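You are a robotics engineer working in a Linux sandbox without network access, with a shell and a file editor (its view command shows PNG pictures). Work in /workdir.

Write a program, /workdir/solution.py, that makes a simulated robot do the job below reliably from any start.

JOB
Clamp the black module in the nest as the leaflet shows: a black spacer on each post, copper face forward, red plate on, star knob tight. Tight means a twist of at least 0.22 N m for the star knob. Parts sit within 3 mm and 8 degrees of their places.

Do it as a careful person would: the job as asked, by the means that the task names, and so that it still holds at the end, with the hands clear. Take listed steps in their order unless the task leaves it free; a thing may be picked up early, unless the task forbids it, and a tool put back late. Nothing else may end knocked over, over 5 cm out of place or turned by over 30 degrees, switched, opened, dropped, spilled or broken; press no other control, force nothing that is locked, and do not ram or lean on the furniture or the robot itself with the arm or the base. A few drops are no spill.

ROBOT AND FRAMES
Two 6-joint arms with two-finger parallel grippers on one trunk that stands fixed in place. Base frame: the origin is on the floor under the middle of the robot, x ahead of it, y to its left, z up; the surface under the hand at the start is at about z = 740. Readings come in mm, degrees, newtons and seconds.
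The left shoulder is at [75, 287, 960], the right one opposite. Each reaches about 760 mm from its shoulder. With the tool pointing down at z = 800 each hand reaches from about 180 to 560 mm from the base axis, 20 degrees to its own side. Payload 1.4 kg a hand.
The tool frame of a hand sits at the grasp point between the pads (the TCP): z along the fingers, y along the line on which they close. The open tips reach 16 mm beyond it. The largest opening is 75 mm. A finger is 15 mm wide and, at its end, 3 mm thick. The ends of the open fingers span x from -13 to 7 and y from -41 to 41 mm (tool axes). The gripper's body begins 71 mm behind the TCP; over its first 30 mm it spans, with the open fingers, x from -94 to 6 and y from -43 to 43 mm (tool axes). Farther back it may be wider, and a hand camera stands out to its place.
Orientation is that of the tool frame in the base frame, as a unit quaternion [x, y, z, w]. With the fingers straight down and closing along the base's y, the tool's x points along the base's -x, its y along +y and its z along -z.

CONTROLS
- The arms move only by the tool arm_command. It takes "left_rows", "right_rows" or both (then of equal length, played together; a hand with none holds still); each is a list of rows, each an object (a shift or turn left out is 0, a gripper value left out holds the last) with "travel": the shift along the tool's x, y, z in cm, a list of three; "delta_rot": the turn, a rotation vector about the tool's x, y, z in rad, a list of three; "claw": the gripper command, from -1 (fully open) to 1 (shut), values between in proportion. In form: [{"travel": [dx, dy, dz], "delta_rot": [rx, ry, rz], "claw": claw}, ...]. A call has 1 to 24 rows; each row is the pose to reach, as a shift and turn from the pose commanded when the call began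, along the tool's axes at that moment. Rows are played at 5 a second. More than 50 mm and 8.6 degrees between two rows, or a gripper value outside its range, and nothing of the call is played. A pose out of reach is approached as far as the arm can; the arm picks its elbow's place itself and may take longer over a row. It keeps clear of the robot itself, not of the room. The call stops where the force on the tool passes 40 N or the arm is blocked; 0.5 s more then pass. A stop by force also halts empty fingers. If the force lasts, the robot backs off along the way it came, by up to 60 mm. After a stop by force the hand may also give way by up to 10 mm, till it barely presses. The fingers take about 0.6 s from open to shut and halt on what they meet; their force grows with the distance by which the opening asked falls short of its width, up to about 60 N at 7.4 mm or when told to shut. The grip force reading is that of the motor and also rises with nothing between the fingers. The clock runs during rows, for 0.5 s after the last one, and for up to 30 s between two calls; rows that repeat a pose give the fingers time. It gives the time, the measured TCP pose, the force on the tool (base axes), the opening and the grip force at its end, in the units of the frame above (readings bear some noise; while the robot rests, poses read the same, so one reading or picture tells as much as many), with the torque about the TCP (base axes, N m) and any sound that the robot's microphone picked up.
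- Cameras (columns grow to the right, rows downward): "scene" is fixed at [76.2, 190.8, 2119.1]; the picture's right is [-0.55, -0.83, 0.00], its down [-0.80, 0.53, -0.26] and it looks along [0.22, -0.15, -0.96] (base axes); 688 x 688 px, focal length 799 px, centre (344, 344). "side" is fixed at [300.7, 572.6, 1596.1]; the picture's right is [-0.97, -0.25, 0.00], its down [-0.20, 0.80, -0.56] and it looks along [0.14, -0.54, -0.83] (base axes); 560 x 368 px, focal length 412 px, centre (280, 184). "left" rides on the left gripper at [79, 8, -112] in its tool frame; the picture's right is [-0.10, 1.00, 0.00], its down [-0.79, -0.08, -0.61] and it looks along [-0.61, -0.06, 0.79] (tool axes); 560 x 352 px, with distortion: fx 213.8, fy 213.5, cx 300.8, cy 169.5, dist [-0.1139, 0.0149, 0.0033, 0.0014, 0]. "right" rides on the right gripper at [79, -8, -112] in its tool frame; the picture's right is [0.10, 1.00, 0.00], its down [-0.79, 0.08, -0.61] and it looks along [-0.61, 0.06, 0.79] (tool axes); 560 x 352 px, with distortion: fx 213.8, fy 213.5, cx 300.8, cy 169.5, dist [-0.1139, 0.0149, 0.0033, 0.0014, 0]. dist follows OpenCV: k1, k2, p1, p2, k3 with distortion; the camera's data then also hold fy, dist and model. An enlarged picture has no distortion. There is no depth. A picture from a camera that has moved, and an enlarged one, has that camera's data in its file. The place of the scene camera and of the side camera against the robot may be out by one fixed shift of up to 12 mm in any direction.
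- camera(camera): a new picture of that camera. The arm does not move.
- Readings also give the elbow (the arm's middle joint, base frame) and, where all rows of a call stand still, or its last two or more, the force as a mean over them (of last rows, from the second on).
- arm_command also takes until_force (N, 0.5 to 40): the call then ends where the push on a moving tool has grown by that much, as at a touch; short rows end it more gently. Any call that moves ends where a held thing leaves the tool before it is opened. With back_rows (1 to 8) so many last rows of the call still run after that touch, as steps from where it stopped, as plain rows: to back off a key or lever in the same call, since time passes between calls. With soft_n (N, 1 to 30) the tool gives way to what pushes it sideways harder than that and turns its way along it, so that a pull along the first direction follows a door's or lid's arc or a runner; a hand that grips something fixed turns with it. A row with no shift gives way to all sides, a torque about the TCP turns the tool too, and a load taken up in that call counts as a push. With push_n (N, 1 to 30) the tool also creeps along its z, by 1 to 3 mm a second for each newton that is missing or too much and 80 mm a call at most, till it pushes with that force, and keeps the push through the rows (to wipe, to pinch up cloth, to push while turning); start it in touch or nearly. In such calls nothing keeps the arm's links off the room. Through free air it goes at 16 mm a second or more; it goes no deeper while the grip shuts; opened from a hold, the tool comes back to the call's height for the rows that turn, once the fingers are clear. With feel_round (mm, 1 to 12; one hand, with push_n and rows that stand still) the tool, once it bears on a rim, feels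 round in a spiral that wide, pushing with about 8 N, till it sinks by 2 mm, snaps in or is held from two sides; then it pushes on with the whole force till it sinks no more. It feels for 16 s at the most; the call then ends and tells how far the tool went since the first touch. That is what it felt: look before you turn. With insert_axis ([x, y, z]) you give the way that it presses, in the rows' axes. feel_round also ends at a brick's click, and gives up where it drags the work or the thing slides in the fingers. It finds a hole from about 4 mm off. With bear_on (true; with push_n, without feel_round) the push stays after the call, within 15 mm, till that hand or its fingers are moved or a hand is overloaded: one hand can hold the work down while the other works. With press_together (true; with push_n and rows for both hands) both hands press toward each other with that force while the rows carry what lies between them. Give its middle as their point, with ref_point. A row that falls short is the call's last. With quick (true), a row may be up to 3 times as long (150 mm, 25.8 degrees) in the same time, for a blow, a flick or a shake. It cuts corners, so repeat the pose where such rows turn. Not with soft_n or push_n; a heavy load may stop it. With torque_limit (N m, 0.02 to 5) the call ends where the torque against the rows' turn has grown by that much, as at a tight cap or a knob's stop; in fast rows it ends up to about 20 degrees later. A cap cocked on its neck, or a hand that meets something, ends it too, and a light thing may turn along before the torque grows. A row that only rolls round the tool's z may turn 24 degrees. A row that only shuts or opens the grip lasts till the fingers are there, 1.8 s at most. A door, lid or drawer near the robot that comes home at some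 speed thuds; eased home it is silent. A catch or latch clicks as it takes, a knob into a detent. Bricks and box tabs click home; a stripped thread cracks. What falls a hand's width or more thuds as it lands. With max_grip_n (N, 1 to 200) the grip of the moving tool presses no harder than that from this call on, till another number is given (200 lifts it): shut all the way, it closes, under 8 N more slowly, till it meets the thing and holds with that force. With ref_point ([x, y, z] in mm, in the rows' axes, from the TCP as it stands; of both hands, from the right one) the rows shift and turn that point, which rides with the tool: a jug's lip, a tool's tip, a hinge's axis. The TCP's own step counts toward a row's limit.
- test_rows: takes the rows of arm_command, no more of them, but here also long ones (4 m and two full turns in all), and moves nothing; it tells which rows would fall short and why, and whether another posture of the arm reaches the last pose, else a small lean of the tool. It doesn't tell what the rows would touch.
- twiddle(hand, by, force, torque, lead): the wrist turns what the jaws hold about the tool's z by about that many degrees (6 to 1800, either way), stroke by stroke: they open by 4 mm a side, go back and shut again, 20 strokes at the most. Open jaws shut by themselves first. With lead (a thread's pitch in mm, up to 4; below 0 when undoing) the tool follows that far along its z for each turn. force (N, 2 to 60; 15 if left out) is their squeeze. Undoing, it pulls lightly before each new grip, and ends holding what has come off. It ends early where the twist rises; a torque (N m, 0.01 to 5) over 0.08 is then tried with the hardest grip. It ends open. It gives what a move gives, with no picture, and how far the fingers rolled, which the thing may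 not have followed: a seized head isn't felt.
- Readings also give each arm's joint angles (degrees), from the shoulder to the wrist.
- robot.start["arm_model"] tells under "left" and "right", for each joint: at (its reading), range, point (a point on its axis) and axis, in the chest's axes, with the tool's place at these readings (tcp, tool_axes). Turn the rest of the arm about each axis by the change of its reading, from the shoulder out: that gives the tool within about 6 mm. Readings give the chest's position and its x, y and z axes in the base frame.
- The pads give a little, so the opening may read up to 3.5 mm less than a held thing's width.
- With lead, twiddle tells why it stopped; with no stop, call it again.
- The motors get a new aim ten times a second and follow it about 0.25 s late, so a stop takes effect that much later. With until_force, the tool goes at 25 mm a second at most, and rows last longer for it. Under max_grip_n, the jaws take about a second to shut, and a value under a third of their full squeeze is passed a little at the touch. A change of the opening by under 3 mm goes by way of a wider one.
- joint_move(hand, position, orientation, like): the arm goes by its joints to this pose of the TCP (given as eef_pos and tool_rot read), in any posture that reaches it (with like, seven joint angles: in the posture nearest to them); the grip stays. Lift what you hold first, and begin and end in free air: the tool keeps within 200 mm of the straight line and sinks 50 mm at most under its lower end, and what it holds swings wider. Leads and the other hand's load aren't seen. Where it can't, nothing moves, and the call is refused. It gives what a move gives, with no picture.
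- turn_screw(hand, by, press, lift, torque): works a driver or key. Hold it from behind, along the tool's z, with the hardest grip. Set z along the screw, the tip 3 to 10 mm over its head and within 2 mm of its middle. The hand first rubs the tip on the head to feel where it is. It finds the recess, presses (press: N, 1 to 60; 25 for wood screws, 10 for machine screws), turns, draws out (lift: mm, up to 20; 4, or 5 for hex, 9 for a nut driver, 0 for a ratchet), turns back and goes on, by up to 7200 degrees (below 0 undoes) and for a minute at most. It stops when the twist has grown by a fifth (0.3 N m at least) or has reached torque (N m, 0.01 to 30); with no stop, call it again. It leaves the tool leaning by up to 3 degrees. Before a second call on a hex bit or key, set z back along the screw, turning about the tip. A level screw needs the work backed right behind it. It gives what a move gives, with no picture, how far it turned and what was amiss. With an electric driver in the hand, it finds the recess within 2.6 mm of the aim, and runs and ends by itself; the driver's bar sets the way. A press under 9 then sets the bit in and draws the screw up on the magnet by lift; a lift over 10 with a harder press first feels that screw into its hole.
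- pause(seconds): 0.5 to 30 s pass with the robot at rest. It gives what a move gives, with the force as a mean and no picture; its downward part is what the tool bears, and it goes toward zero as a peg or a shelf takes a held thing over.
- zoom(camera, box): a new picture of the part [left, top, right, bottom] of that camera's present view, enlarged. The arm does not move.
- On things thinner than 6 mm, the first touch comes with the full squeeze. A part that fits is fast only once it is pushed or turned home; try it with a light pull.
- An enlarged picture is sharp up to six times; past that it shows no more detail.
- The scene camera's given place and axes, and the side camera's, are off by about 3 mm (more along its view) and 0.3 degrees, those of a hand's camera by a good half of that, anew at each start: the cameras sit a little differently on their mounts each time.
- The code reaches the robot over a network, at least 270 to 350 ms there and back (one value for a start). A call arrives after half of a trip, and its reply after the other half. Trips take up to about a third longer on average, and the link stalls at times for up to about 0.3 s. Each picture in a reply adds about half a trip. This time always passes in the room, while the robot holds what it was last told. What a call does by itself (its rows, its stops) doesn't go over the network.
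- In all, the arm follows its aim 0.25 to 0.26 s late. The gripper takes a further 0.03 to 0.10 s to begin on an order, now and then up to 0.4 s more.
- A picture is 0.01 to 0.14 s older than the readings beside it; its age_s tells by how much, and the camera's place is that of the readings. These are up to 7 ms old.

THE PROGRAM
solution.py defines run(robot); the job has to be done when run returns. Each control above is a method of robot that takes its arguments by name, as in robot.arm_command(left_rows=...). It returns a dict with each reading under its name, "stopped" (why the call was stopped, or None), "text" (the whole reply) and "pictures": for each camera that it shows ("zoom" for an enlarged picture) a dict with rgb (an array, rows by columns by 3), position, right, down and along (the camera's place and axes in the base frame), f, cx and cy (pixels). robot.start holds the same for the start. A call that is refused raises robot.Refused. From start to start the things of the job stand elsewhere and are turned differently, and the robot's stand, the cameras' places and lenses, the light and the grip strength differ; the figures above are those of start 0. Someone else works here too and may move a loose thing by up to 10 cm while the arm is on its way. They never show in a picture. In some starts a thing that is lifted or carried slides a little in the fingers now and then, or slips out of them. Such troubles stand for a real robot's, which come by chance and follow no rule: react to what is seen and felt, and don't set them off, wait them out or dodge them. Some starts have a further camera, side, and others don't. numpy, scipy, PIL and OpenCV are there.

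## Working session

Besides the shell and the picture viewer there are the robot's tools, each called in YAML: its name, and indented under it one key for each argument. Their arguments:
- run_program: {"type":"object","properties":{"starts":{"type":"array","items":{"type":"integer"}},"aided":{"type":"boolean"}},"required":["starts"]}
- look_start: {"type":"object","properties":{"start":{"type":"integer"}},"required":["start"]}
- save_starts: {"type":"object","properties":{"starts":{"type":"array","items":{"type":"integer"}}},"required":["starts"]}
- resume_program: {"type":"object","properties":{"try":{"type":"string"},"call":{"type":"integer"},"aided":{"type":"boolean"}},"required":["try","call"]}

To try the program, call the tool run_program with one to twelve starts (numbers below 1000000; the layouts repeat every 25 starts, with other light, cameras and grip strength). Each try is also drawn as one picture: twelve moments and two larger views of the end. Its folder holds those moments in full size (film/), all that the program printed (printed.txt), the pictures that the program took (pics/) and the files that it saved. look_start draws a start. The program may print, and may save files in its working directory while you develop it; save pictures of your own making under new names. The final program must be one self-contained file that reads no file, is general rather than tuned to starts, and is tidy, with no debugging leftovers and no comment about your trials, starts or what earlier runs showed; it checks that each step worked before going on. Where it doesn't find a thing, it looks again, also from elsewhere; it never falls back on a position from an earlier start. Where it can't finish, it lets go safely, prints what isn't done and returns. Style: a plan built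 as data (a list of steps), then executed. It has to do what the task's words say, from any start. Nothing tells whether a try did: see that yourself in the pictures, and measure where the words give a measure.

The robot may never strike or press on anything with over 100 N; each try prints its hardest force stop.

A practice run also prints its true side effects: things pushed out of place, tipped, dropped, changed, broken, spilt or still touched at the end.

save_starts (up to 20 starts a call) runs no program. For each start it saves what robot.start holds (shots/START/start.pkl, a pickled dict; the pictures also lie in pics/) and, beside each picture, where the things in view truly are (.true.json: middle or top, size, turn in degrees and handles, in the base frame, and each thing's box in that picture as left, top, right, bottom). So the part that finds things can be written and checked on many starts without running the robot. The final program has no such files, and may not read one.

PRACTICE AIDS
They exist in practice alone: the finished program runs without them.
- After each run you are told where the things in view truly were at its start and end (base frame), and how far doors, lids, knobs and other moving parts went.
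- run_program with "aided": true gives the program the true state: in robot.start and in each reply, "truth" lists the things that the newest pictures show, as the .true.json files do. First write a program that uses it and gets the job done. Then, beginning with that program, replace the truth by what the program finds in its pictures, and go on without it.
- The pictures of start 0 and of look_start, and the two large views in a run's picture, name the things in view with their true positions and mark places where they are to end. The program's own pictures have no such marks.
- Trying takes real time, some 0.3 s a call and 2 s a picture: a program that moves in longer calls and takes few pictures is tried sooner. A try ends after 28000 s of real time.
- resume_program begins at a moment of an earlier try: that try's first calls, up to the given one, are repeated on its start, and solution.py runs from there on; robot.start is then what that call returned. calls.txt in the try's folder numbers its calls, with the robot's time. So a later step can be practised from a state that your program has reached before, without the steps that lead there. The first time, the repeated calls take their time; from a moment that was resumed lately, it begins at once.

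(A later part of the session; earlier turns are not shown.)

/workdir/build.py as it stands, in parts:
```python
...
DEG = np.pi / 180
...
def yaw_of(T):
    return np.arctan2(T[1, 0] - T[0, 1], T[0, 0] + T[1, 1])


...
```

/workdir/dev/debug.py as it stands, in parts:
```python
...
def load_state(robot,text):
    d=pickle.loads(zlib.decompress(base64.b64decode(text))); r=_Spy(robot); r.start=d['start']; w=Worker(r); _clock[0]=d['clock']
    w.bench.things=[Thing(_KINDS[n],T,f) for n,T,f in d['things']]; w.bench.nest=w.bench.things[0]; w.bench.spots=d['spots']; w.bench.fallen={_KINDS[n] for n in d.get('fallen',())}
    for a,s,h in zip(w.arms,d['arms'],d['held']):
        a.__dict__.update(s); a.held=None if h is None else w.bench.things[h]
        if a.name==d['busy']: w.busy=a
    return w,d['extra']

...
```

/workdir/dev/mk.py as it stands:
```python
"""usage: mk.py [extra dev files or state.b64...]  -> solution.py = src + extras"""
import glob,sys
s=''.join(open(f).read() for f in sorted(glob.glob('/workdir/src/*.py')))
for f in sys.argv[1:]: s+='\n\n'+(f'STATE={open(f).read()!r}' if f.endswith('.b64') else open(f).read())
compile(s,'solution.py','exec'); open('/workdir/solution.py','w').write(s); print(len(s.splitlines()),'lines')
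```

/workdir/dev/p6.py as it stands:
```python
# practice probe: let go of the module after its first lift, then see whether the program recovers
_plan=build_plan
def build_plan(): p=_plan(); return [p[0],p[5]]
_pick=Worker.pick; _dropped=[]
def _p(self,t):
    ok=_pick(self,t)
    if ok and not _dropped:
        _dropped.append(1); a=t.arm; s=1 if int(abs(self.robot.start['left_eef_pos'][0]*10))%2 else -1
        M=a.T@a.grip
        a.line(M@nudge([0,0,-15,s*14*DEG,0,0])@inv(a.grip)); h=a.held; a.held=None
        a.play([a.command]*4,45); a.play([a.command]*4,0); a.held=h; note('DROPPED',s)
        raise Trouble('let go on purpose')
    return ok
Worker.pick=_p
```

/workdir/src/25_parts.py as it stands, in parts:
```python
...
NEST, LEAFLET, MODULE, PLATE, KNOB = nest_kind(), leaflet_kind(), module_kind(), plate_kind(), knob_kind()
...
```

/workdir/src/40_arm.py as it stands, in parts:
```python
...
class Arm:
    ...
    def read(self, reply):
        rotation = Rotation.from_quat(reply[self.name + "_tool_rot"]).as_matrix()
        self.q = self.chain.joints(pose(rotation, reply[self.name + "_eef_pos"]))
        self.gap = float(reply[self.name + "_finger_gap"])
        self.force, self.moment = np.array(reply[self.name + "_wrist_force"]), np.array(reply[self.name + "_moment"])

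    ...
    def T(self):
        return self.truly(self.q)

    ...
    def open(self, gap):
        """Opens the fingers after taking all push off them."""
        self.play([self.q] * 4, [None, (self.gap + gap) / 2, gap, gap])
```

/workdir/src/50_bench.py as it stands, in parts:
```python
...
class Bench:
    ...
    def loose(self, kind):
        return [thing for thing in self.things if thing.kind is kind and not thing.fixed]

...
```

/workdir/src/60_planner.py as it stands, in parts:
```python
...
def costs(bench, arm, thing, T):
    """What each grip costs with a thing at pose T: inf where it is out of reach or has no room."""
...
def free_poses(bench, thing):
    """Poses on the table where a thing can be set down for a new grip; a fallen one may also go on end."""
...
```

```bash
cd /workdir && cp -r src /tmp/src_024 && python3 dev/mk.py dev/debug.py dev/p6.py && cat runs/024_start53/printed.txt | head -20
```

```text
1641 lines
120 [ 0.2  0.3 -0.3 -0.   0.   0. ] [ 0.2 -0.4  1.5] {'stopped': None, 'time_s': 18.1} ['time_s: 18.1', "right joints allow a turn about the tool's z of: [180.0, -60.0]"]
80 [-10.9   0.2  19.3  -0.    0.    0. ] [-0.1  0.9  2.3] {'stopped': None, 'time_s': 19.8} ['time_s: 19.8', "right hand out of reach, approached as far as the arm can: row 4 (row 4: the arm would meet the robot's body; short by 12.0 mm and 0.0 degrees)", "right joints allow a turn about the tool's z of: [0.0, -30.0]"]
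50 [-26.1   0.9  46.1  -0.    0.   -0. ] [0.5 0.6 0.7] {'stopped': None, 'time_s': 21.4} ['time_s: 21.4', "right hand out of reach, approached as far as the arm can: row 4 (row 4: the arm would meet the robot's body; short by 4.0 mm and 0.0 degrees)", "right joints allow a turn about the tool's z of: [0.0, -30.0]"]
170 [-15.4   1.7  27.8   0.    0.    0. ] [-0.6 -1.8 -2. ] {'stopped': None, 'time_s': 23.9} ['time_s: 23.9', 'right hand out of reach, approached as far as the arm can: row 8 (row 8: joint 4 at its end (1 is at the shoulder); short by 6.0 mm and 0.0 degrees)', "right joints allow a turn about the tool's z of: [10.0, -60.0]"]
```

run_program:
  starts: [56,53,82,61,63,79]

```text
start 56: the program ran to its end; ended at 1587 s after 268 calls; force stops 0; side effects: none; picture: runs/025_start56/film.png
truly, at the start (base frame, mm): sample module middle [464.0, 33.0, 761.0], turned -111.0 degrees; clamp plate middle [495.0, -400.0, 750.0], turned 38.0 degrees; nest spacer middle [413.0, -167.0, 748.0], turned 157.0 degrees; nest spacer middle [553.0, 124.0, 748.0], turned -170.0 degrees; nest spacer middle [396.0, -56.0, 748.0], turned 28.0 degrees; nest spacer middle [529.0, 14.0, 748.0], turned 118.0 degrees; star knob middle [473.0, -196.0, 757.0], turned -110.0 degrees; electronic load middle [483.0, 620.0, 799.0], turned -90.0 degrees
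truly, at the end (base frame, mm): sample module middle [417.0, 137.0, 785.0], turned -10.0 degrees; clamp plate middle [495.0, -400.0, 750.0], turned 38.0 degrees; nest spacer middle [413.0, -167.0, 748.0], turned 157.0 degrees; nest spacer middle [553.0, 124.0, 748.0], turned -170.0 degrees; nest spacer middle [396.0, -56.0, 748.0], turned 28.0 degrees; nest spacer middle [529.0, 14.0, 748.0], turned 118.0 degrees; star knob middle [473.0, -196.0, 757.0], turned -110.0 degrees; electronic load middle [483.0, 620.0, 799.0], turned -90.0 degrees
Trouble (put the module in its pocket, copper face forward): let go on purpose
Trouble (put the module in its pocket, copper face forward): the module cannot be brought within reach
Trouble (put the module in its pocket, copper face forward): the module cannot be brought within reach
Trouble (put the module in its pocket, copper face forward): the module cannot be brought within reach
Trouble (put the module in its pocket, copper face forward): the module is not where it was seen
Trouble (put the module in its pocket, copper face forward): the module cannot be brought within reach
Not done: put the module in its pocket, copper face forward

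start 53: the program ran to its end; ended at 156 s after 66 calls; force stops 0; side effects: none; picture: runs/025_start53/film.png
truly, at the start (base frame, mm): sample module middle [339.0, -299.0, 761.0], turned -109.0 degrees; clamp plate middle [485.0, -368.0, 750.0], turned 69.0 degrees; nest spacer middle [317.0, -129.0, 748.0], turned -82.0 degrees; nest spacer middle [417.0, 126.0, 748.0], turned 121.0 degrees; nest spacer middle [489.0, 247.0, 748.0], turned 35.0 degrees; nest spacer middle [338.0, 124.0, 748.0], turned 149.0 degrees; star knob middle [343.0, -210.0, 757.0], turned -21.0 degrees; nest leaflet middle [636.0, -32.0, 873.0], turned -90.0 degrees
truly, at the end (base frame, mm): sample module middle [317.0, -292.0, 750.0], turned -96.0 degrees; clamp plate middle [485.0, -368.0, 750.0], turned 69.0 degrees; nest spacer middle [317.0, -129.0, 748.0], turned -82.0 degrees; nest spacer middle [417.0, 126.0, 748.0], turned 121.0 degrees; nest spacer middle [489.0, 247.0, 748.0], turned 35.0 degrees; nest spacer middle [338.0, 124.0, 748.0], turned 149.0 degrees; star knob middle [343.0, -210.0, 757.0], turned -21.0 degrees; electronic load middle [383.0, 670.0, 799.0], turned -90.0 degrees; long sleeve middle [398.0, -775.0, 773.0], turned -90.0 degrees
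Trouble (put the module in its pocket, copper face forward): let go on purpose
Trouble (put the module in its pocket, copper face forward): no grip brings the module to its place
Trouble (put the module in its pocket, copper face forward): no grip brings the module to its place
Trouble (put the module in its pocket, copper face forward): no grip brings the module to its place
Trouble (put the module in its pocket, copper face forward): no grip brings the module to its place
Trouble (put the module in its pocket, copper face forward): no grip brings the module to its place
Not done: put the module in its pocket, copper face forward

start 82: the program ran to its end; ended at 1071 s after 217 calls; force stops 0; side effects: none; picture: runs/025_start82/film.png
truly, at the start (base frame, mm): sample module middle [441.0, 135.0, 761.0], turned 172.0 degrees; clamp plate middle [586.0, -265.0, 750.0], turned -155.0 degrees; nest spacer middle [302.0, -78.0, 748.0], turned 77.0 degrees; nest spacer middle [440.0, 70.0, 748.0], turned 179.0 degrees; nest spacer middle [293.0, 125.0, 748.0], turned 25.0 degrees; nest spacer middle [344.0, 19.0, 748.0], turned -120.0 degrees; star knob middle [262.0, 49.0, 757.0], turned 34.0 degrees; nest leaflet middle [641.0, 53.0, 873.0], turned -93.0 degrees
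truly, at the end (base frame, mm): sample module middle [396.0, 175.0, 785.0], turned 45.0 degrees; clamp plate middle [586.0, -265.0, 750.0], turned -155.0 degrees; nest spacer middle [302.0, -78.0, 748.0], turned 77.0 degrees; nest spacer middle [436.0, 46.0, 748.0], turned -157.0 degrees; nest spacer middle [293.0, 125.0, 748.0], turned 25.0 degrees; nest spacer middle [344.0, 19.0, 748.0], turned -120.0 degrees; star knob middle [262.0, 49.0, 757.0], turned 34.0 degrees; electronic load middle [383.0, 670.0, 799.0], turned -90.0 degrees; long sleeve middle [398.0, -775.0, 773.0], turned -90.0 degrees
Trouble (put the module in its pocket, copper face forward): let go on purpose
Trouble (put the module in its pocket, copper face forward): the module is not where it was seen
Trouble (put the module in its pocket, copper face forward): the module is not where it was seen
Trouble (put the module in its pocket, copper face forward): the module cannot be brought within reach
Trouble (put the module in its pocket, copper face forward): the module cannot be brought within reach
Trouble (put the module in its pocket, copper face forward): the module is not where it was seen
Not done: put the module in its pocket, copper face forward

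start 61: the program ran to its end; ended at 441 s after 159 calls; force stops 0; side effects: none; picture: runs/025_start61/film.png
truly, at the start (base frame, mm): sample module middle [346.0, 185.0, 761.0], turned 98.0 degrees; clamp plate middle [463.0, -219.0, 750.0], turned 172.0 degrees; nest spacer middle [380.0, 77.0, 748.0], turned -75.0 degrees; nest spacer middle [401.0, 128.0, 748.0], turned -120.0 degrees; nest spacer middle [475.0, 195.0, 748.0], turned -28.0 degrees; nest spacer middle [567.0, 314.0, 748.0], turned 97.0 degrees; star knob middle [383.0, -107.0, 757.0], turned 17.0 degrees; nest leaflet middle [691.0, -19.0, 873.0], turned -87.0 degrees
truly, at the end (base frame, mm): sample module middle [485.0, 27.0, 771.0], turned -90.0 degrees; clamp plate middle [463.0, -219.0, 750.0], turned 172.0 degrees; nest spacer middle [380.0, 77.0, 748.0], turned -75.0 degrees; nest spacer middle [404.0, 128.0, 748.0], turned -117.0 degrees; nest spacer middle [475.0, 195.0, 748.0], turned -28.0 degrees; nest spacer middle [567.0, 314.0, 748.0], turned 97.0 degrees; star knob middle [383.0, -107.0, 757.0], turned 17.0 degrees; nest leaflet middle [691.0, -19.0, 873.0], turned -87.0 degrees; long sleeve middle [513.0, -675.0, 773.0], turned -90.0 degrees
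Trouble (put the module in its pocket, copper face forward): the left arm stopped in row 6 (left hand): the held thing left the tool; the commanded pose is now the measured one
Trouble (put the module in its pocket, copper face forward): let go on purpose
The module is clamped and the knob is tight.

start 63: the program ran to its end; ended at 787 s after 200 calls; force stops 0; side effects: none; picture: runs/025_start63/film.png
truly, at the start (base frame, mm): sample module middle [330.0, -59.0, 761.0], turned -132.0 degrees; clamp plate middle [540.0, -279.0, 750.0], turned 76.0 degrees; nest spacer middle [597.0, 293.0, 748.0], turned 143.0 degrees; nest spacer middle [347.0, 212.0, 748.0], turned -140.0 degrees; nest spacer middle [356.0, 151.0, 748.0], turned 127.0 degrees; nest spacer middle [307.0, 53.0, 748.0], turned -30.0 degrees; star knob middle [430.0, -209.0, 757.0], turned -124.0 degrees; long sleeve middle [398.0, -675.0, 773.0], turned -90.0 degrees; long sleeve middle [463.0, -675.0, 773.0], turned -90.0 degrees; nest leaflet middle [626.0, 37.0, 873.0], turned -92.0 degrees
truly, at the end (base frame, mm): sample module middle [435.0, 27.0, 771.0], turned -90.0 degrees; clamp plate middle [540.0, -279.0, 750.0], turned 76.0 degrees; nest spacer middle [597.0, 293.0, 748.0], turned 143.0 degrees; nest spacer middle [347.0, 212.0, 748.0], turned -140.0 degrees; nest spacer middle [356.0, 151.0, 748.0], turned 127.0 degrees; nest spacer middle [307.0, 53.0, 748.0], turned -30.0 degrees; star knob middle [430.0, -209.0, 757.0], turned -124.0 degrees; nest leaflet middle [626.0, 37.0, 873.0], turned -92.0 degrees; long sleeve middle [398.0, -675.0, 773.0], turned -90.0 degrees; long sleeve middle [463.0, -675.0, 773.0], turned -90.0 degrees
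Trouble (put the module in its pocket, copper face forward): let go on purpose
Trouble (put the module in its pocket, copper face forward): the module is not where it was seen
Trouble (put the module in its pocket, copper face forward): the module is not where it was seen
The module is clamped and the knob is tight.

start 79: the program ran to its end; ended at 218 s after 88 calls; force stops 0; side effects: none; picture: runs/025_start79/film.png
truly, at the start (base frame, mm): sample module middle [367.0, -59.0, 761.0], turned -29.0 degrees; clamp plate middle [418.0, -438.0, 750.0], turned 146.0 degrees; nest spacer middle [469.0, 32.0, 748.0], turned 170.0 degrees; nest spacer middle [337.0, 156.0, 748.0], turned -6.0 degrees; nest spacer middle [447.0, -297.0, 748.0], turned 179.0 degrees; nest spacer middle [512.0, 22.0, 748.0], turned 76.0 degrees; star knob middle [361.0, -228.0, 757.0], turned -92.0 degrees; electronic load middle [433.0, 620.0, 799.0], turned -90.0 degrees; nest leaflet middle [693.0, -153.0, 873.0], turned -92.0 degrees
truly, at the end (base frame, mm): sample module middle [484.0, -123.0, 771.0], turned -90.0 degrees; clamp plate middle [418.0, -438.0, 750.0], turned 146.0 degrees; nest spacer middle [469.0, 32.0, 748.0], turned 170.0 degrees; nest spacer middle [337.0, 156.0, 748.0], turned -6.0 degrees; nest spacer middle [447.0, -297.0, 748.0], turned 179.0 degrees; nest spacer middle [512.0, 22.0, 748.0], turned 76.0 degrees; star knob middle [361.0, -228.0, 757.0], turned -92.0 degrees; nest leaflet middle [693.0, -153.0, 873.0], turned -92.0 degrees; electronic load middle [433.0, 620.0, 799.0], turned -90.0 degrees
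Trouble (put the module in its pocket, copper face forward): let go on purpose
The module is clamped and the knob is tight.
```

```bash
cd /workdir; for s in 56 82; do echo == $s; grep -E "transfer|TROUBLE|DROPPED|SHORT|sight \[" runs/025_start$s/log.txt | cut -c1-200 | head -70; done
```

```text
== 56
[36] transfer module right True 20 21.33 [462.6  25.7 740. ] [ 0.  0. 10.]
[38] sight [(0.98, 43, 0.93)]
[40] sight [(0.99, 172, 1.0)]
[44] sight [(0.94, 162, 1.0)]
[51] DROPPED -1
[51] TROUBLE put the module in its pocket, copper face forward let go on purpose
[62] transfer module right False 35 86.59 [436.2  19.8 750. ] [ 0. 10.  0.]
[65] sight [(0.98, 80, 0.97)]
[67] sight [(0.92, 132, 1.0)]
[71] sight [(0.88, 133, 1.0)]
[78] transfer module right False 60 51.95 [436.1 -98.5 785. ] [10. -0.  0.]
[81] sight [(0.91, 32, 0.89)]
[81] transfer module left False 60 89.27 [ 408.8 -126.4  785. ] [-10.   0.   0.]
[86] sight [(0.98, 65, 0.99)]
[86] transfer module right False 60 52.1 [ 437.8 -104.8  785. ] [10.  0.  0.]
[91] sight [(0.96, 43, 0.91)]
[91] transfer module left False 60 89.25 [ 405.9 -127.5  785. ] [-10.   0.   0.]
[96] sight [(0.96, 67, 1.0)]
[98] sight [(1.0, 109, 1.0)]
[102] sight [(0.94, 116, 1.0)]
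[110] transfer module left False 55 55.87 [416.4 107.3 785. ] [-10.   0.   0.]
[113] sight [(1.0, 81, 0.98)]
[113] transfer module right False 60 55.65 [420.  149.8 785. ] [10.  0.  0.]
[117] sight [(1.0, 38, 0.91)]
[117] transfer module left False 55 55.9 [414.5 115.4 785. ] [-10.   0.   0.]
[121] sight [(1.0, 81, 0.98)]
[121] transfer module right False 60 55.66 [419.2 147.7 785. ] [10.  0.  0.]
[125] sight [(1.0, 39, 0.9)]
[125] transfer module left False 55 55.91 [414.5 114.4 785. ] [-10.   0.   0.]
[129] sight [(1.0, 82, 0.98)]
[129] TROUBLE put the module in its pocket, copper face forward the module cannot be brought within reach
[130] transfer module right False 60 55.65 [419.1 147.8 785. ] [10.  0.  0.]
[134] sight [(1.0, 40, 0.86)]
[134] transfer module left False 55 55.98 [414.6 118.  785. ] [-10.   0.   0.]
[138] sight [(1.0, 81, 0.98)]
[138] transfer module right False 60 55.65 [419.2 148.  785. ] [10.  0.  0.]
[142] sight [(0.95, 41, 0.92)]
[142] transfer module left False 55 55.78 [414.3 108.9 785. ] [-10.   0.   0.]
[146] sight [(1.0, 80, 0.98)]
[146] transfer module right False 60 55.64 [419.4 147.7 785. ] [10.  0.  0.]
[150] sight [(0.87, 33, 0.91)]
[150] transfer module left False 55 55.71 [414.7 115.5 785. ] [-10.   0.   0.]
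[154] sight [(1.0, 83, 0.98)]
[154] transfer module right False 60 55.66 [419.2 147.8 785. ] [10.  0.  0.]
[158] sight [(0.98, 40, 0.82)]
[158] transfer module left False 55 55.92 [413.3  89.  785. ] [-10.   0.   0.]
[163] sight [(0.94, 79, 0.98)]
[163] transfer module right False 60 55.64 [419.5 147.2 785. ] [10.  0.  0.]
[168] sight [(1.0, 40, 0.9)]
[168] transfer module left False 55 55.98 [414.8 117.5 785. ] [-10.   0.   0.]
[172] sight [(1.0, 82, 0.98)]
[172] TROUBLE put the module in its pocket, copper face forward the module cannot be brought within reach
[173] transfer module right False 60 55.66 [419.2 147.8 785. ] [10.  0.  0.]
[177] sight [(0.89, 75, 0.78)]
[177] transfer module right False 60 55.5 [422.3 161.  785. ] [10.  0.  0.]
[179] sight [(1.0, 42, 0.89)]
[179] transfer module left False 55 56.17 [414.6 122.1 785. ] [-10.   0.   0.]
[183] sight [(1.0, 79, 0.98)]
[183] transfer module right False 60 55.64 [419.1 147.8 785. ] [10.  0.  0.]
[187] sight [(1.0, 41, 0.89)]
[187] transfer module left False 55 55.97 [414.8 118.4 785. ] [-10.   0.   0.]
[191] sight [(1.0, 80, 0.98)]
[191] transfer module right False 60 55.65 [419.1 147.5 785. ] [10.  0.  0.]
[195] sight [(0.86, 73, 0.79)]
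[195] transfer module right False 60 55.55 [422.2 159.7 785. ] [10.  0.  0.]
[197] sight [(0.98, 41, 0.88)]
[197] transfer module left False 55 56.26 [414.5 123.1 785. ] [-10.   0.   0.]
[201] sight [(0.99, 78, 0.98)]
[201] transfer module right False 60 55.62 [419.1 148.  785. ] [10.  0.  0.]
[205] sight [(1.0, 39, 0.9)]
== 82
[64] transfer module left False 10 33.08 [437.7 143.8 740. ] [ 0.  0. 10.]
[68] sight [(1.0, 26, 0.94)]
[70] sight [(0.99, 126, 1.0)]
[74] sight [(1.0, 149, 1.0)]
[79] DROPPED 1
[79] TROUBLE put the module in its pocket, copper face forward let go on purpose
[90] transfer module left False 36 83.83 [441.3 133.1 796.5] [ -0.2 -10.    0.7]
[93] sight [(0.56, 70, 0.72)]
[93] TROUBLE put the module in its pocket, copper face forward the module is not where it was seen
[103] transfer module right False 36 87.11 [441.4 133.1 796.9] [ -0.2 -10.    0.7]
[106] sight [(0.6, 74, 0.71)]
[106] TROUBLE put the module in its pocket, copper face forward the module is not where it was seen
[116] transfer module left False 35 83.05 [445.6  95.  772.7] [-0.4 -9.7  2.4]
[119] sight [(0.97, 112, 0.94)]
[119] transfer module left False 35 83.73 [437.2 140.2 750. ] [  0. -10.   0.]
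[121] sight [(0.98, 95, 0.94)]
[123] sight [(0.84, 160, 1.0)]
[126] sight [(0.72, 166, 0.93)]
[135] transfer module left False 60 51.3 [412.1 162.5 785. ] [10.  0.  0.]
[138] sight [(0.83, 39, 0.89)]
[138] transfer module right False 60 89.09 [376.7 197.1 785. ] [-10.   0.   0.]
[143] sight [(0.89, 89, 0.9)]
[143] transfer module left False 60 51.6 [410.1 172.3 785. ] [10.  0.  0.]
[148] sight [(0.79, 38, 0.87)]
[148] transfer module right False 60 89.08 [373.7 195.7 785. ] [-10.   0.   0.]
[153] sight [(0.93, 92, 0.91)]
[153] transfer module left False 60 51.57 [409.8 172.6 785. ] [10.  0.  0.]
[158] sight [(0.8, 73, 0.81)]
[158] transfer module left False 60 51.1 [397.6 200.5 804.1] [-10.   0.   0.]
[160] sight [(0.95, 35, 0.79)]
[160] transfer module left False 45 86.31 [360.5 212.3 794.6] [-9.7  0.4 -2.6]
[162] sight [(0.97, 39, 0.81)]
[162] transfer module left False 60 51.48 [409.9 168.5 785. ] [10.  0.  0.]
[164] sight [(0.82, 41, 0.91)]
[164] TROUBLE put the module in its pocket, copper face forward the module cannot be brought within reach
[165] transfer module right False 60 89.09 [375.6 197.9 785. ] [-10.   0.   0.]
[170] sight [(0.93, 90, 0.9)]
[170] transfer module left False 60 51.58 [410.1 172.4 785. ] [10.  0.  0.]
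[175] sight [(0.81, 75, 0.8)]
[175] transfer module left False 60 51.08 [398.1 200.7 804. ] [-10.   0.   0.]
[177] sight [(0.75, 61, 0.79)]
[177] transfer module left False 60 50.54 [417.5 186.6 804.6] [-10.   0.   0.]
[179] sight [(1.0, 30, 0.85)]
[179] transfer module right False 60 89.25 [367.1 212.1 785. ] [-10.   0.   0.]
[184] sight [(0.91, 105, 0.89)]
[184] transfer module left False 60 51.57 [411.5 172.3 785. ] [10.  0.  0.]
[189] sight [(0.78, 38, 0.88)]
[189] transfer module right False 60 89.08 [373.7 196.5 785. ] [-10.   0.   0.]
[194] sight [(0.92, 92, 0.9)]
[194] transfer module left False 60 51.57 [410.1 172.4 785. ] [10.  0.  0.]
[199] sight [(0.82, 36, 0.89)]
[199] transfer module right False 60 87.95 [374.  200.2 785. ] [10.  0.  0.]
[204] sight [(0.89, 88, 0.9)]
[204] transfer module left False 60 51.6 [409.9 172.3 785. ] [10.  0.  0.]
[209] sight [(0.8, 74, 0.8)]
[209] TROUBLE put the module in its pocket, copper face forward the module cannot be brought within reach
[211] transfer module left False 60 51.1 [397.7 201.  803.8] [-10.   0.   0.]
[213] sight [(0.97, 37, 0.9)]
[213] transfer module left False 45 87.35 [352.6 227.7 794.3] [-9.7 -0.  -2.6]
[215] sight [(0.94, 46, 0.63)]
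[215] TROUBLE put the module in its pocket, copper face forward the module is not where it was seen
```

```bash
cd /workdir && cat dev/lib.py dev/mont.py; grep -nE "fit|sight \[|transfer" runs/025_start56/log.txt | awk -F: '$1>0' | grep -E "^[0-9]+:\[(113|117|81|86)\]" | cut -c1-160
```

```text
import glob,os,sys,pickle,json,time
_src=''.join(open(f).read() for f in sorted(glob.glob('/workdir/src/*.py')))
exec(compile(_src,'/workdir/build.py','exec'))
open('/workdir/build.py','w').write(_src)
sys.path.insert(0,'/workdir/dev')
from mont import mont
np.set_printoptions(suppress=True,precision=2,linewidth=170)
def load(path):
    p=json.load(open(path.replace('.png','.json')))
    p['rgb']=cv2.imread(path)[:,:,::-1].copy()
    return p
def draw(view,fits=(),k=2,gamma=.7,wire=()):
    im=cv2.resize((255*(view.rgb[:,:,::-1]/255)**gamma).astype(np.uint8),None,fx=k,fy=k,interpolation=cv2.INTER_CUBIC)
    for solids,T in wire:
        for s in solids:
            for e in s.edges:
                if (apply(inv(view.T)@T,e)[:,2]<10).any(): continue
                a,b=np.clip((view.project(apply(T,e))*k-.5)*16,-1e6,1e6).astype(int)
                cv2.line(im,tuple(map(int,a)),tuple(map(int,b)),(255,255,0),1,cv2.LINE_AA,4)
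    for f in fits:
        i=0
        for o in f.outlines:
            n=len(o.points)
            if o.view is view:
                for p,g in zip(view.project(apply(f.T,o.points)),f.good[i:i+n]):
                    cv2.circle(im,tuple(int(x) for x in (p*k-.5)*16),20,(0,255,0) if g else (255,0,255),-1,cv2.LINE_AA,4)
            i+=n
    return im
def Tread(r,h): return pose(Rotation.from_quat(r[h+'_tool_rot']).as_matrix(),r[h+'_eef_pos'])
def fitrec(run,n,skip=0):
    T,f,c,guess,Tf,clock=pickle.load(open(f'/workdir/runs/{run}/f{n:03d}.pkl','rb'))
    L=[l.split() for l in open(f'/workdir/runs/{run}/calls.txt') if l[0].isdigit()]
    after=sum(1 for l in L if l[3]=='zoom' and int(l[0])>clock)
    p=sorted(glob.glob(f'/workdir/runs/{run}/pics/*_zoom.png'))[-1-after]
    v=View(load(p),T); assert abs(v.f-f)<.2,(v.f,f)
    return v,guess,Tf
def fits(run):
    return [(int(l.split()[2]),l.split()[3],int(l.split()[0][1:-1])) for l in open(f'/workdir/runs/{run}/log.txt') if ' fit ' in l]
import sys,cv2,numpy as np
def mont(imgs,cols,out,scale=1.0,labels=None):
    imgs=[cv2.imread(i) if isinstance(i,str) else i for i in imgs]
    if scale!=1: imgs=[cv2.resize(i,None,fx=scale,fy=scale,interpolation=cv2.INTER_AREA if scale<1 else cv2.INTER_CUBIC) for i in imgs]
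    h=max(i.shape[0] for i in imgs); w=max(i.shape[1] for i in imgs)
    rows=(len(imgs)+cols-1)//cols
    M=np.zeros((rows*h,cols*w,3),np.uint8)
    for k,i in enumerate(imgs):
        r,c=divmod(k,cols); M[r*h:r*h+i.shape[0],c*w:c*w+i.shape[1]]=i
        if labels: cv2.putText(M,str(labels[k]),(c*w+4,r*h+16),cv2.FONT_HERSHEY_SIMPLEX,0.5,(0,255,255),1,cv2.LINE_AA)
    cv2.imwrite(out,M)
if __name__=='__main__':
    out,cols,scale=sys.argv[1],int(sys.argv[2]),float(sys.argv[3])
    mont(sys.argv[4:],cols,out,scale,[ '/'.join(s.split('/')[-3:]).replace('/pics','') for s in sys.argv[4:]])
61:[81]  fit 38 sight 0.96 67 [ 0.3 -2.4 -1.2 -3.6 -0.1 -0. ]
62:[81]  fit 39 sight 0.33 22 [ 0.2  0.9  1.1  1.9 -0.  -0.1]
63:[81]  fit 40 sight 0.28 11 [ 0.  -2.7  0.2 -0.3  0.   1.4]
64:[81]  fit 41 sight 0.47 24 [ 0.2 -0.8  0.8 -0.3 -0.4 -0.6]
65:[81]  fit 42 sight 0.15 8 [ 0.  -1.8  0.2  0.1  0.1  1.2]
66:[81]  fit 43 sight 0.15 10 [-1.2 -0.3  0.2  0.1 -0.1  0.5]
67:[81]  fit 44 sight 0.91 32 [-0.  -0.  -0.4 -0.6 -0.   0. ]
68:[81]  fit 45 sight 0.48 44 [ 0.  -0.4 -0.  -1.4 -0.  -0.1]
69:[81]  fit 46 sight 0.62 45 [ 0.4 -1.3  0.2 -2.   0.4 -0.1]
70:[81]  fit 47 sight 0.65 65 [ 0.8 -1.8 -2.9 -2.3  0.3 -0.2]
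71:[81]  fit 48 sight 0.43 26 [-1.6 -0.3 -0.1 -0.3  0.9 -0.2]
72:[81]  fit 49 sight 0.24 48 [-2.7 -1.4 -0.3 -2.8 -2.2 -0.1]
73:[81] sight [(0.91, 32, 0.89)]
74:[81] transfer module left False 60 89.27 [ 408.8 -126.4  785. ] [-10.   0.   0.]
75:[86]  fit 50 sight 0.9 57 [ 2.8 -7.4  0.5 -2.6  0.1  0. ]
76:[86]  fit 51 sight 0.58 48 [ 0.6 -1.5  0.9 -3.  -0.1 -0. ]
77:[86]  fit 52 sight 0.51 56 [-1.2 -0.  -3.6 -3.5  5.4 -3. ]
78:[86]  fit 53 sight 0.28 25 [ 0.8  3.1  0.7  5.9 -1.6  1.8]
79:[86]  fit 54 sight 0.28 51 [-0.8  0.2 -1.8  0.6  5.5 -1. ]
80:[86]  fit 55 sight 0.12 32 [ 3.  -0.8  1.5 -2.1 -4.6 -0.7]
81:[86]  fit 56 sight 0.98 65 [-0.8 -2.4  0.2  0.4  0.1 -0. ]
82:[86]  fit 57 sight 0.24 22 [ 0.5 -2.2 -0.1 -2.3  0.  -0. ]
83:[86]  fit 58 sight 0.25 24 [ 0.7 -1.7  0.2 -3.7  2.1 -0.4]
84:[86]  fit 59 sight 0.33 50 [-0.2 -0.7 -0.8 -4.3  0.1 -2.1]
85:[86]  fit 60 sight 0.29 33 [-1.2 -0.2  0.6 -1.9  1.1  0.9]
86:[86]  fit 61 sight 0.17 24 [-2.1 -2.6 -2.4 -4.5  4.3  0.4]
87:[86] sight [(0.98, 65, 0.99)]
88:[86] transfer module right False 60 52.1 [ 437.8 -104.8  785. ] [10.  0.  0.]
125:[113]  fit 89 sight 0.27 9 [ 0.   0.5 -0.1  1.   0.  -0. ]
126:[113]  fit 90 sight 0.8 33 [  0.4  -3.9   0.6 -10.   -0.4   3.2]
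127:[113]  fit 91 sight 0.68 32 [ 0.  -4.4  0.4 -9.9  0.2  3.2]
128:[113]  fit 92 sight 0.33 32 [-1.3  0.4  0.4  6.7 -1.1 -0.5]
129:[113]  fit 93 sight 0.22 17 [ 0.4 -0.3 -0.2 -2.9 -2.2 -3.1]
130:[113]  fit 94 sight 0.54 26 [ 1.   0.1  0.  -0.6 -0.1  0. ]
131:[113]  fit 95 sight 0.62 16 [-0.4 -1.9  1.3  0.3 -0.5  4.1]
132:[113]  fit 96 sight 0.29 17 [ 0.5 -3.5  2.9  0.1  2.1  1.5]
133:[113]  fit 97 sight 0.17 10 [ 0.3 -2.4 -0.5 -1.9 -0.3  1.6]
134:[113]  fit 98 sight 0.13 8 [ 1.8 -1.8  1.   1.7  2.2  0.6]
135:[113]  fit 99 sight 1.0 81 [-2.2  0.2  0.7  0.2  0.   0.1]
136:[113]  fit 100 sight 0.47 45 [-0.4 -0.7  0.2 -1.3 -0.   0. ]
137:[113]  fit 101 sight 0.43 33 [ 0.9  1.3  0.2 -1.5 -0.7 -2.5]
138:[113]  fit 102 sight 0.29 23 [ 0.9 -1.5 -2.9  2.4 -3.4  1.1]
139:[113]  fit 103 sight 0.36 35 [-0.1  0.1 -4.  -1.9  2.6 -1.8]
140:[113]  fit 104 sight 0.3 32 [-1.1  0.6 -2.3  0.1  2.4 -1.8]
141:[113] sight [(1.0, 81, 0.98)]
142:[113] transfer module right False 60 55.65 [420.  149.8 785. ] [10.  0.  0.]
143:[117]  fit 105 sight 0.89 73 [ 0.3  2.1 -0.9  2.   0.  -0.1]
144:[117]  fit 106 sight 0.92 72 [ 1.1  2.2 -0.6  2.3 -1.6 -0.4]
145:[117]  fit 107 sight 0.8 72 [-4.2  3.4 -7.9  2.2  0.8  0.1]
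146:[117]  fit 108 sight 0.39 42 [-2.1  1.9  1.8  4.   0.4  1.4]
147:[117]  fit 109 sight 0.26 41 [ 1.8  0.5 -3.2  0.2 -3.9  1.7]
148:[117]  fit 110 sight 0.53 25 [0.  0.3 0.1 0.1 0.  0.1]
149:[117]  fit 111 sight 0.51 31 [ 1.1 -0.   0.2 -5.2  0.2 -4.2]
150:[117]  fit 112 sight 0.76 29 [ 0.3 -0.7  0.2 -0.3 -1.1  4. ]
151:[117]  fit 113 sight 0.74 32 [-0.1 -1.1  0.2  0.   0.6  3.8]
152:[117]  fit 114 sight 0.75 38 [-1.2 -0.8  0.1 -0.   1.2  3.7]
153:[117]  fit 115 sight 0.13 10 [-0.  -0.7  0.   0.   0.1  1.4]
154:[117]  fit 116 sight 0.81 35 [-0.   1.2  0.4  1.   0.   0.1]
155:[117]  fit 117 sight 1.0 38 [-1.6  0.2  0.2  3.  -1.3  0.3]
156:[117]  fit 118 sight 0.89 39 [-2.6  0.4 -0.1  2.3 -7.1  1.5]
157:[117]  fit 119 sight 0.8 41 [-4.8  0.1 -1.1 -1.1 -1.1  1.5]
158:[117]  fit 120 sight 0.8 51 [ 2.3  1.   0.6 -1.4  0.4  1.4]
159:[117]  fit 121 sight 0.58 57 [ 0.  -1.1 -0.  -1.8 -0.  -0.1]
160:[117]  fit 122 sight 0.79 55 [ 0.  -0.9 -0.  -2.6 -0.  -0.2]
161:[117]  fit 123 sight 0.77 60 [ 2.3 -1.2  0.5 -2.8  0.5 -0.2]
162:[117]  fit 124 sight 0.5 60 [ 0.  -2.4 -0.7 -3.3 -0.2 -0.2]
163:[117]  fit 125 sight 0.49 35 [-2.3  0.7  1.6 -0.2  2.7  0.3]
164:[117] sight [(1.0, 38, 0.91)]
165:[117] transfer module left False 55 55.9 [414.5 115.4 785. ] [-10.   0.   0.]
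```

```bash
cd /workdir/runs/025_start56 && python3 ../../dev/mont.py /tmp/m.png 3 1 f038.jpg f044.jpg f050.jpg f056.jpg f099.jpg f105.jpg f106.jpg f117.jpg f090.jpg
```

```text
(no output)
```

View /tmp/m.png

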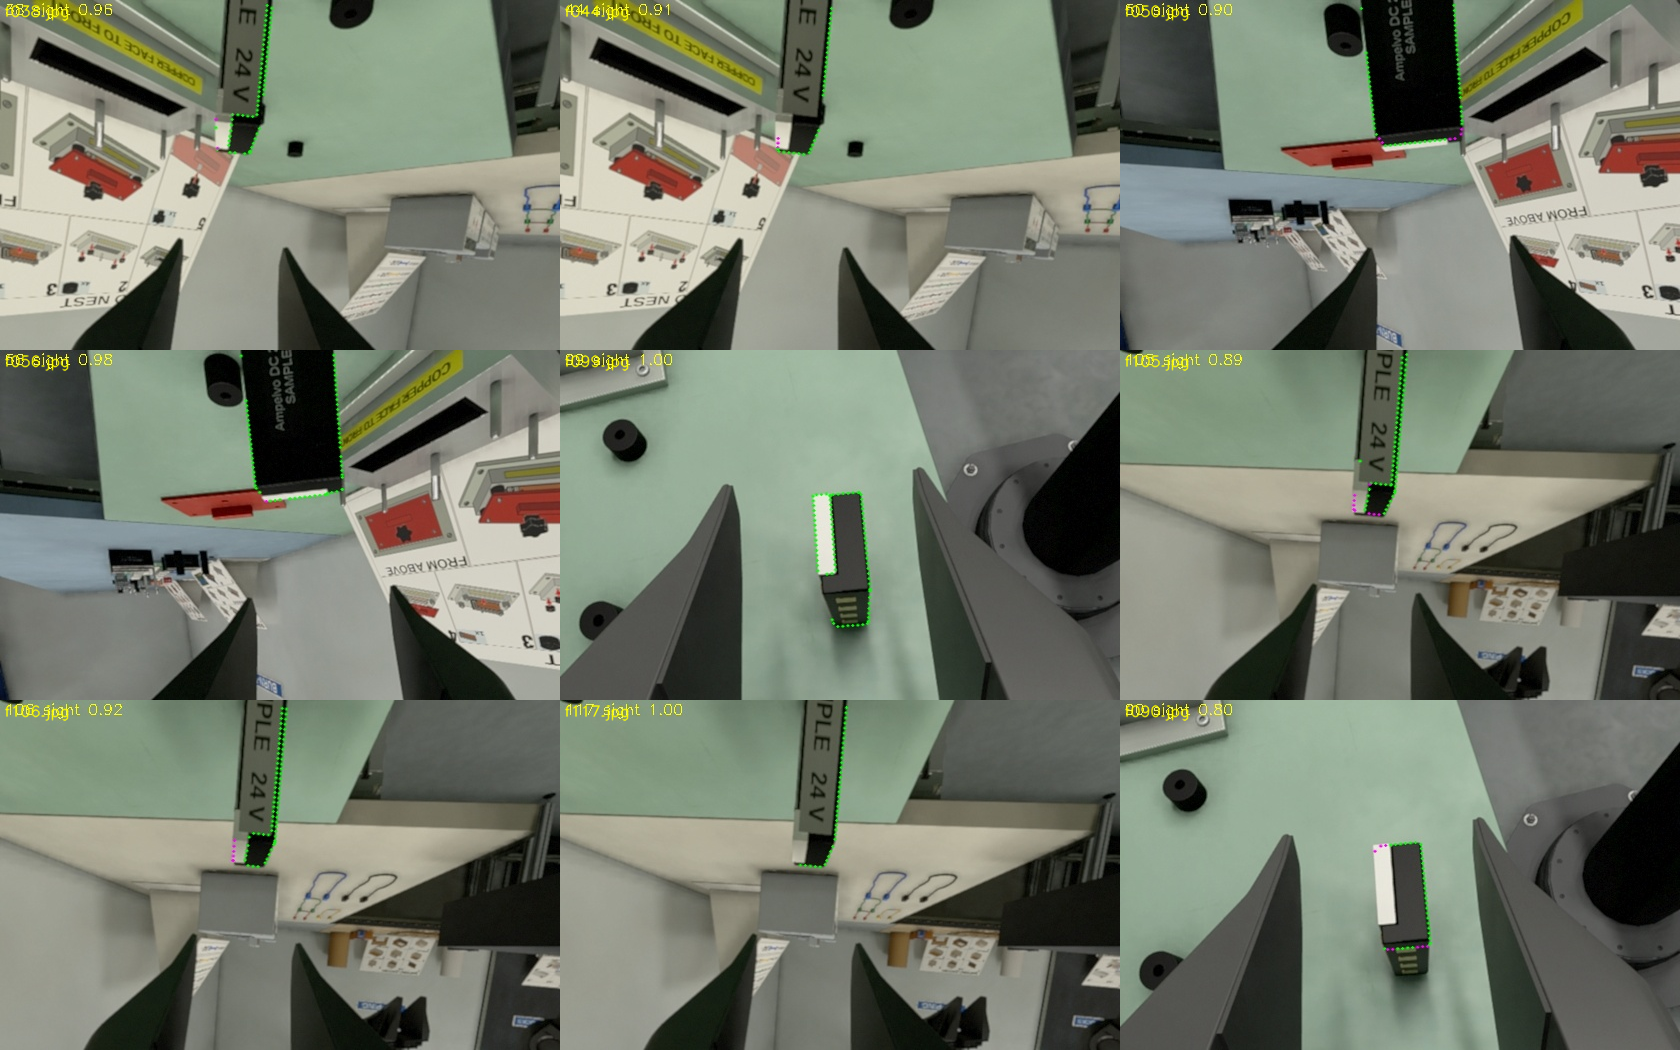

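```bash
cd /workdir && grep -E "transfer|TROUBLE|DROPPED|SHORT|sight \[|STATE" runs/025_start53/log.txt | cut -c1-200 | head -30; ls runs/025_start53/*.b64; grep -nE "fit .* sight" runs/025_start82/log.txt | grep -E "\[(93|106|119|121|123|126)\]" | awk '$5>0.5' | cut -c1-120; cat /tmp/plan.py | head -40
```

```text
[0] STATE 0
[41] STATE 1
[41] transfer module right True 10 18.0 [ 334. -300.  740.] [ 0.  0. 10.]
[43] sight [(0.95, 40, 0.94)]
[45] sight [(0.99, 169, 1.0)]
[49] sight [(0.99, 177, 1.0)]
[54] DROPPED -1
[54] TROUBLE put the module in its pocket, copper face forward let go on purpose
[55] STATE 1
[66] TROUBLE put the module in its pocket, copper face forward no grip brings the module to its place
[66] STATE 1
[66] TROUBLE put the module in its pocket, copper face forward no grip brings the module to its place
[66] STATE 1
[66] TROUBLE put the module in its pocket, copper face forward no grip brings the module to its place
[66] STATE 1
[66] TROUBLE put the module in its pocket, copper face forward no grip brings the module to its place
[66] STATE 1
[66] TROUBLE put the module in its pocket, copper face forward no grip brings the module to its place
runs/025_start53/state0.b64
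runs/025_start53/state41.b64
runs/025_start53/state55.b64
runs/025_start53/state66.b64
44:[93]  fit 27 sight 0.56 70 [ -6.2   0.   -1.5 -10.1   0.6  -4.1]
51:[93]  fit 34 sight 0.53 54 [ 3.3 -2.1 -0.4 -5.5 -2.7  1.7]
62:[93]  fit 45 sight 0.52 50 [-2.  -1.5  5.   5.5  7.5  0. ]
63:[93]  fit 46 sight 0.52 54 [-3.3 -1.1  0.9  5.4  7.4  0.3]
64:[93]  fit 47 sight 0.53 59 [-1.5 -1.7  1.8  5.5  7.6 -0.7]
82:[106]  fit 57 sight 0.6 74 [-1.7  6.   0.1  1.4 -0.7 -1. ]
87:[106]  fit 62 sight 0.52 50 [ 1.3 -1.  -1.7 -3.  -0.6 -1. ]
119:[119]  fit 86 sight 0.52 65 [-0.2 -2.3  1.2 -4.  -1.3 -3. ]
131:[119]  fit 98 sight 0.97 112 [-9.1 13.9  5.8 12.1  5.1  2.3]
132:[119]  fit 99 sight 0.55 63 [-9.7  8.   3.4  3.3  3.   3.1]
137:[119]  fit 104 sight 0.6 47 [ 6.4 -0.2 -9.7 -2.4 -6.9 -1.5]
140:[119]  fit 107 sight 0.51 61 [-0.9 -1.2 -2.1 11.9 -3.6  2.6]
144:[121]  fit 109 sight 0.98 95 [-0.7  0.2 -0.3 -0.  -0.  -0.1]
148:[121]  fit 113 sight 0.59 54 [ 1.5 -6.1 -0.6 -5.1 -5.3  2.8]
151:[121]  fit 116 sight 0.55 72 [-3.6 -2.7  1.1  0.5 -1.4  3. ]
155:[121]  fit 120 sight 0.51 34 [ 0.9 -0.6 -0.3  0.  -0.8  0. ]
161:[123]  fit 125 sight 0.84 160 [-0.7  0.6  1.3  0.1  0.4 -2.1]
163:[126]  fit 126 sight 0.72 166 [-1.2 -1.6  1.   0.5 -0.5  0.4]
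164:[126]  fit 127 sight 0.71 163 [ 3.6 -1.8  0.8  0.1  0.6  0.4]
165:[126]  fit 128 sight 0.75 169 [ 3.4 -1.2  0.5  1.1  0.6  0.5]
168:[126]  fit 131 sight 0.52 35 [-0.  -0.8 -0.6 -2.9 -1.   0.6]
exec(open('/workdir/dev/lib.py').read())
import base64,zlib
os.chdir('/tmp'); exec(open('/workdir/dev/debug.py').read())
class R: Refused=Exception; start=None
rng=np.random.default_rng(int(sys.argv[1]) if len(sys.argv)>1 else 0)
for run in sorted(glob.glob('/workdir/runs/017*'))[int(sys.argv[1])::4]:
    c=[l for l in open(run+'/log.txt') if 'STATE 5' in l][0].split()[0][1:-1]
    w,_=load_state(R,open(f'{run}/state{c}.b64').read())
    m=w.bench.loose(MODULE)[0]; T0=m.T
    for k in (2,3):
        m.T=T0@shift(y=31*(-1)**(k+1))@upright(0,0,0,rng.normal()*.2)@MODULE.rests[k]
        if w.bench.room(apply(m.T,filled(MODULE.bulk,12))[None],m)[0]<0: print(run[-7:],k,'on something'); continue
        out=[]; t0=time.time()
        for i in range(6):
            try: t=choose(w.bench,w.arms,[m],w.bench.nest.T@shift(*POCKET)@shift(z=8))
            except Trouble as e: out.append(str(e)); break
            a=(m.T@t.grip); b=t.goal@t.grip
            tl=lambda T:round(np.arctan2(-T[2,0],-T[2,2])/DEG)
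            out.append(f"{t.arm.name[0]} {tl(a)}->{tl(b)} rest{[r is MODULE.rest(t.goal) for r in MODULE.rests].index(True)} {t.goal[:2,3].round()} c{t.cost:.0f}")
            m.T=t.goal
            if t.final: break
        print(run[-7:],k,f'{time.time()-t0:.0f}s',' | '.join(out),flush=True)
```

```bash
cd /workdir/runs/025_start82 && python3 ../../dev/mont.py /tmp/m.png 3 1 f027.jpg f057.jpg f098.jpg f109.jpg f125.jpg f126.jpg; cd /workdir; cat > /tmp/p53.py <<'E'
exec(open('/workdir/dev/lib.py').read())
import base64,zlib
os.chdir('/tmp'); exec(open('/workdir/dev/debug.py').read())
class R: Refused=Exception; start=None
w,_=load_state(R,open('/workdir/runs/025_start53/state66.b64').read())
for t in w.bench.things: print(t.kind.name,t.T[:3,3],yaw_of(t.T)/DEG,t.T[2,:3])
m=w.bench.loose(MODULE)[0]
for a in w.arms: print(a.name,a.errors[:3],a.errors[3:]/DEG); print(costs(w.bench,a,m,m.T))
print(len(free_poses(w.bench,m)))
E
python3 /tmp/p53.py
```

```text
nest [447.8 -74.  740. ] -89.7965588616409 [0. 0. 1.]
leaflet [536.2 -30.7 740. ] -90.38842120921515 [-0.  0.  1.]
plate [ 481.  -370.4  740. ] 68.69492775038653 [0. 0. 1.]
knob [ 338.7 -210.   740. ] -82.25419186699212 [0. 0. 1.]
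spacer [ 312.  -129.6  740. ] -135.00000420388247 [0. 0. 1.]
spacer [484.5 248.6 740. ] -48.378629470933966 [0. 0. 1.]
spacer [331.9 124.6 740. ] -177.36127565288427 [0. 0. 1.]
spacer [412.2 126.4 740. ] -161.47753083443678 [0. 0. 1.]
module [726.4 -51.1 797.1] -37.34497957832621 [-0.4  0.2 -0.9]
left [ 1.7 -1.2 -0.5] [-0.2 -1.1 -0.   0.5 -1.1  0.7 -0.   0.1  0.2  0.3  0.5  0. ]
[[inf inf inf inf inf inf inf inf]
 [inf inf inf inf inf inf inf inf]
 [inf inf inf inf inf inf inf inf]
 [inf inf inf inf inf inf inf inf]
 [inf inf inf inf inf inf inf inf]
 [inf inf inf inf inf inf inf inf]
 [inf inf inf inf inf inf inf inf]
 [inf inf inf inf inf inf inf inf]]
right [-14.1  -1.6   0.5] [ 0.7 -1.1 -0.6 -2.6  1.6  0.5  0.   0.1  0.2  0.3  0.6  0. ]
[[inf inf inf inf inf inf inf inf]
 [inf inf inf inf inf inf inf inf]
 [inf inf inf inf inf inf inf inf]
 [inf inf inf inf inf inf inf inf]
 [inf inf inf inf inf inf inf inf]
 [inf inf inf inf inf inf inf inf]
 [inf inf inf inf inf inf inf inf]
 [inf inf inf inf inf inf inf inf]]
381
```

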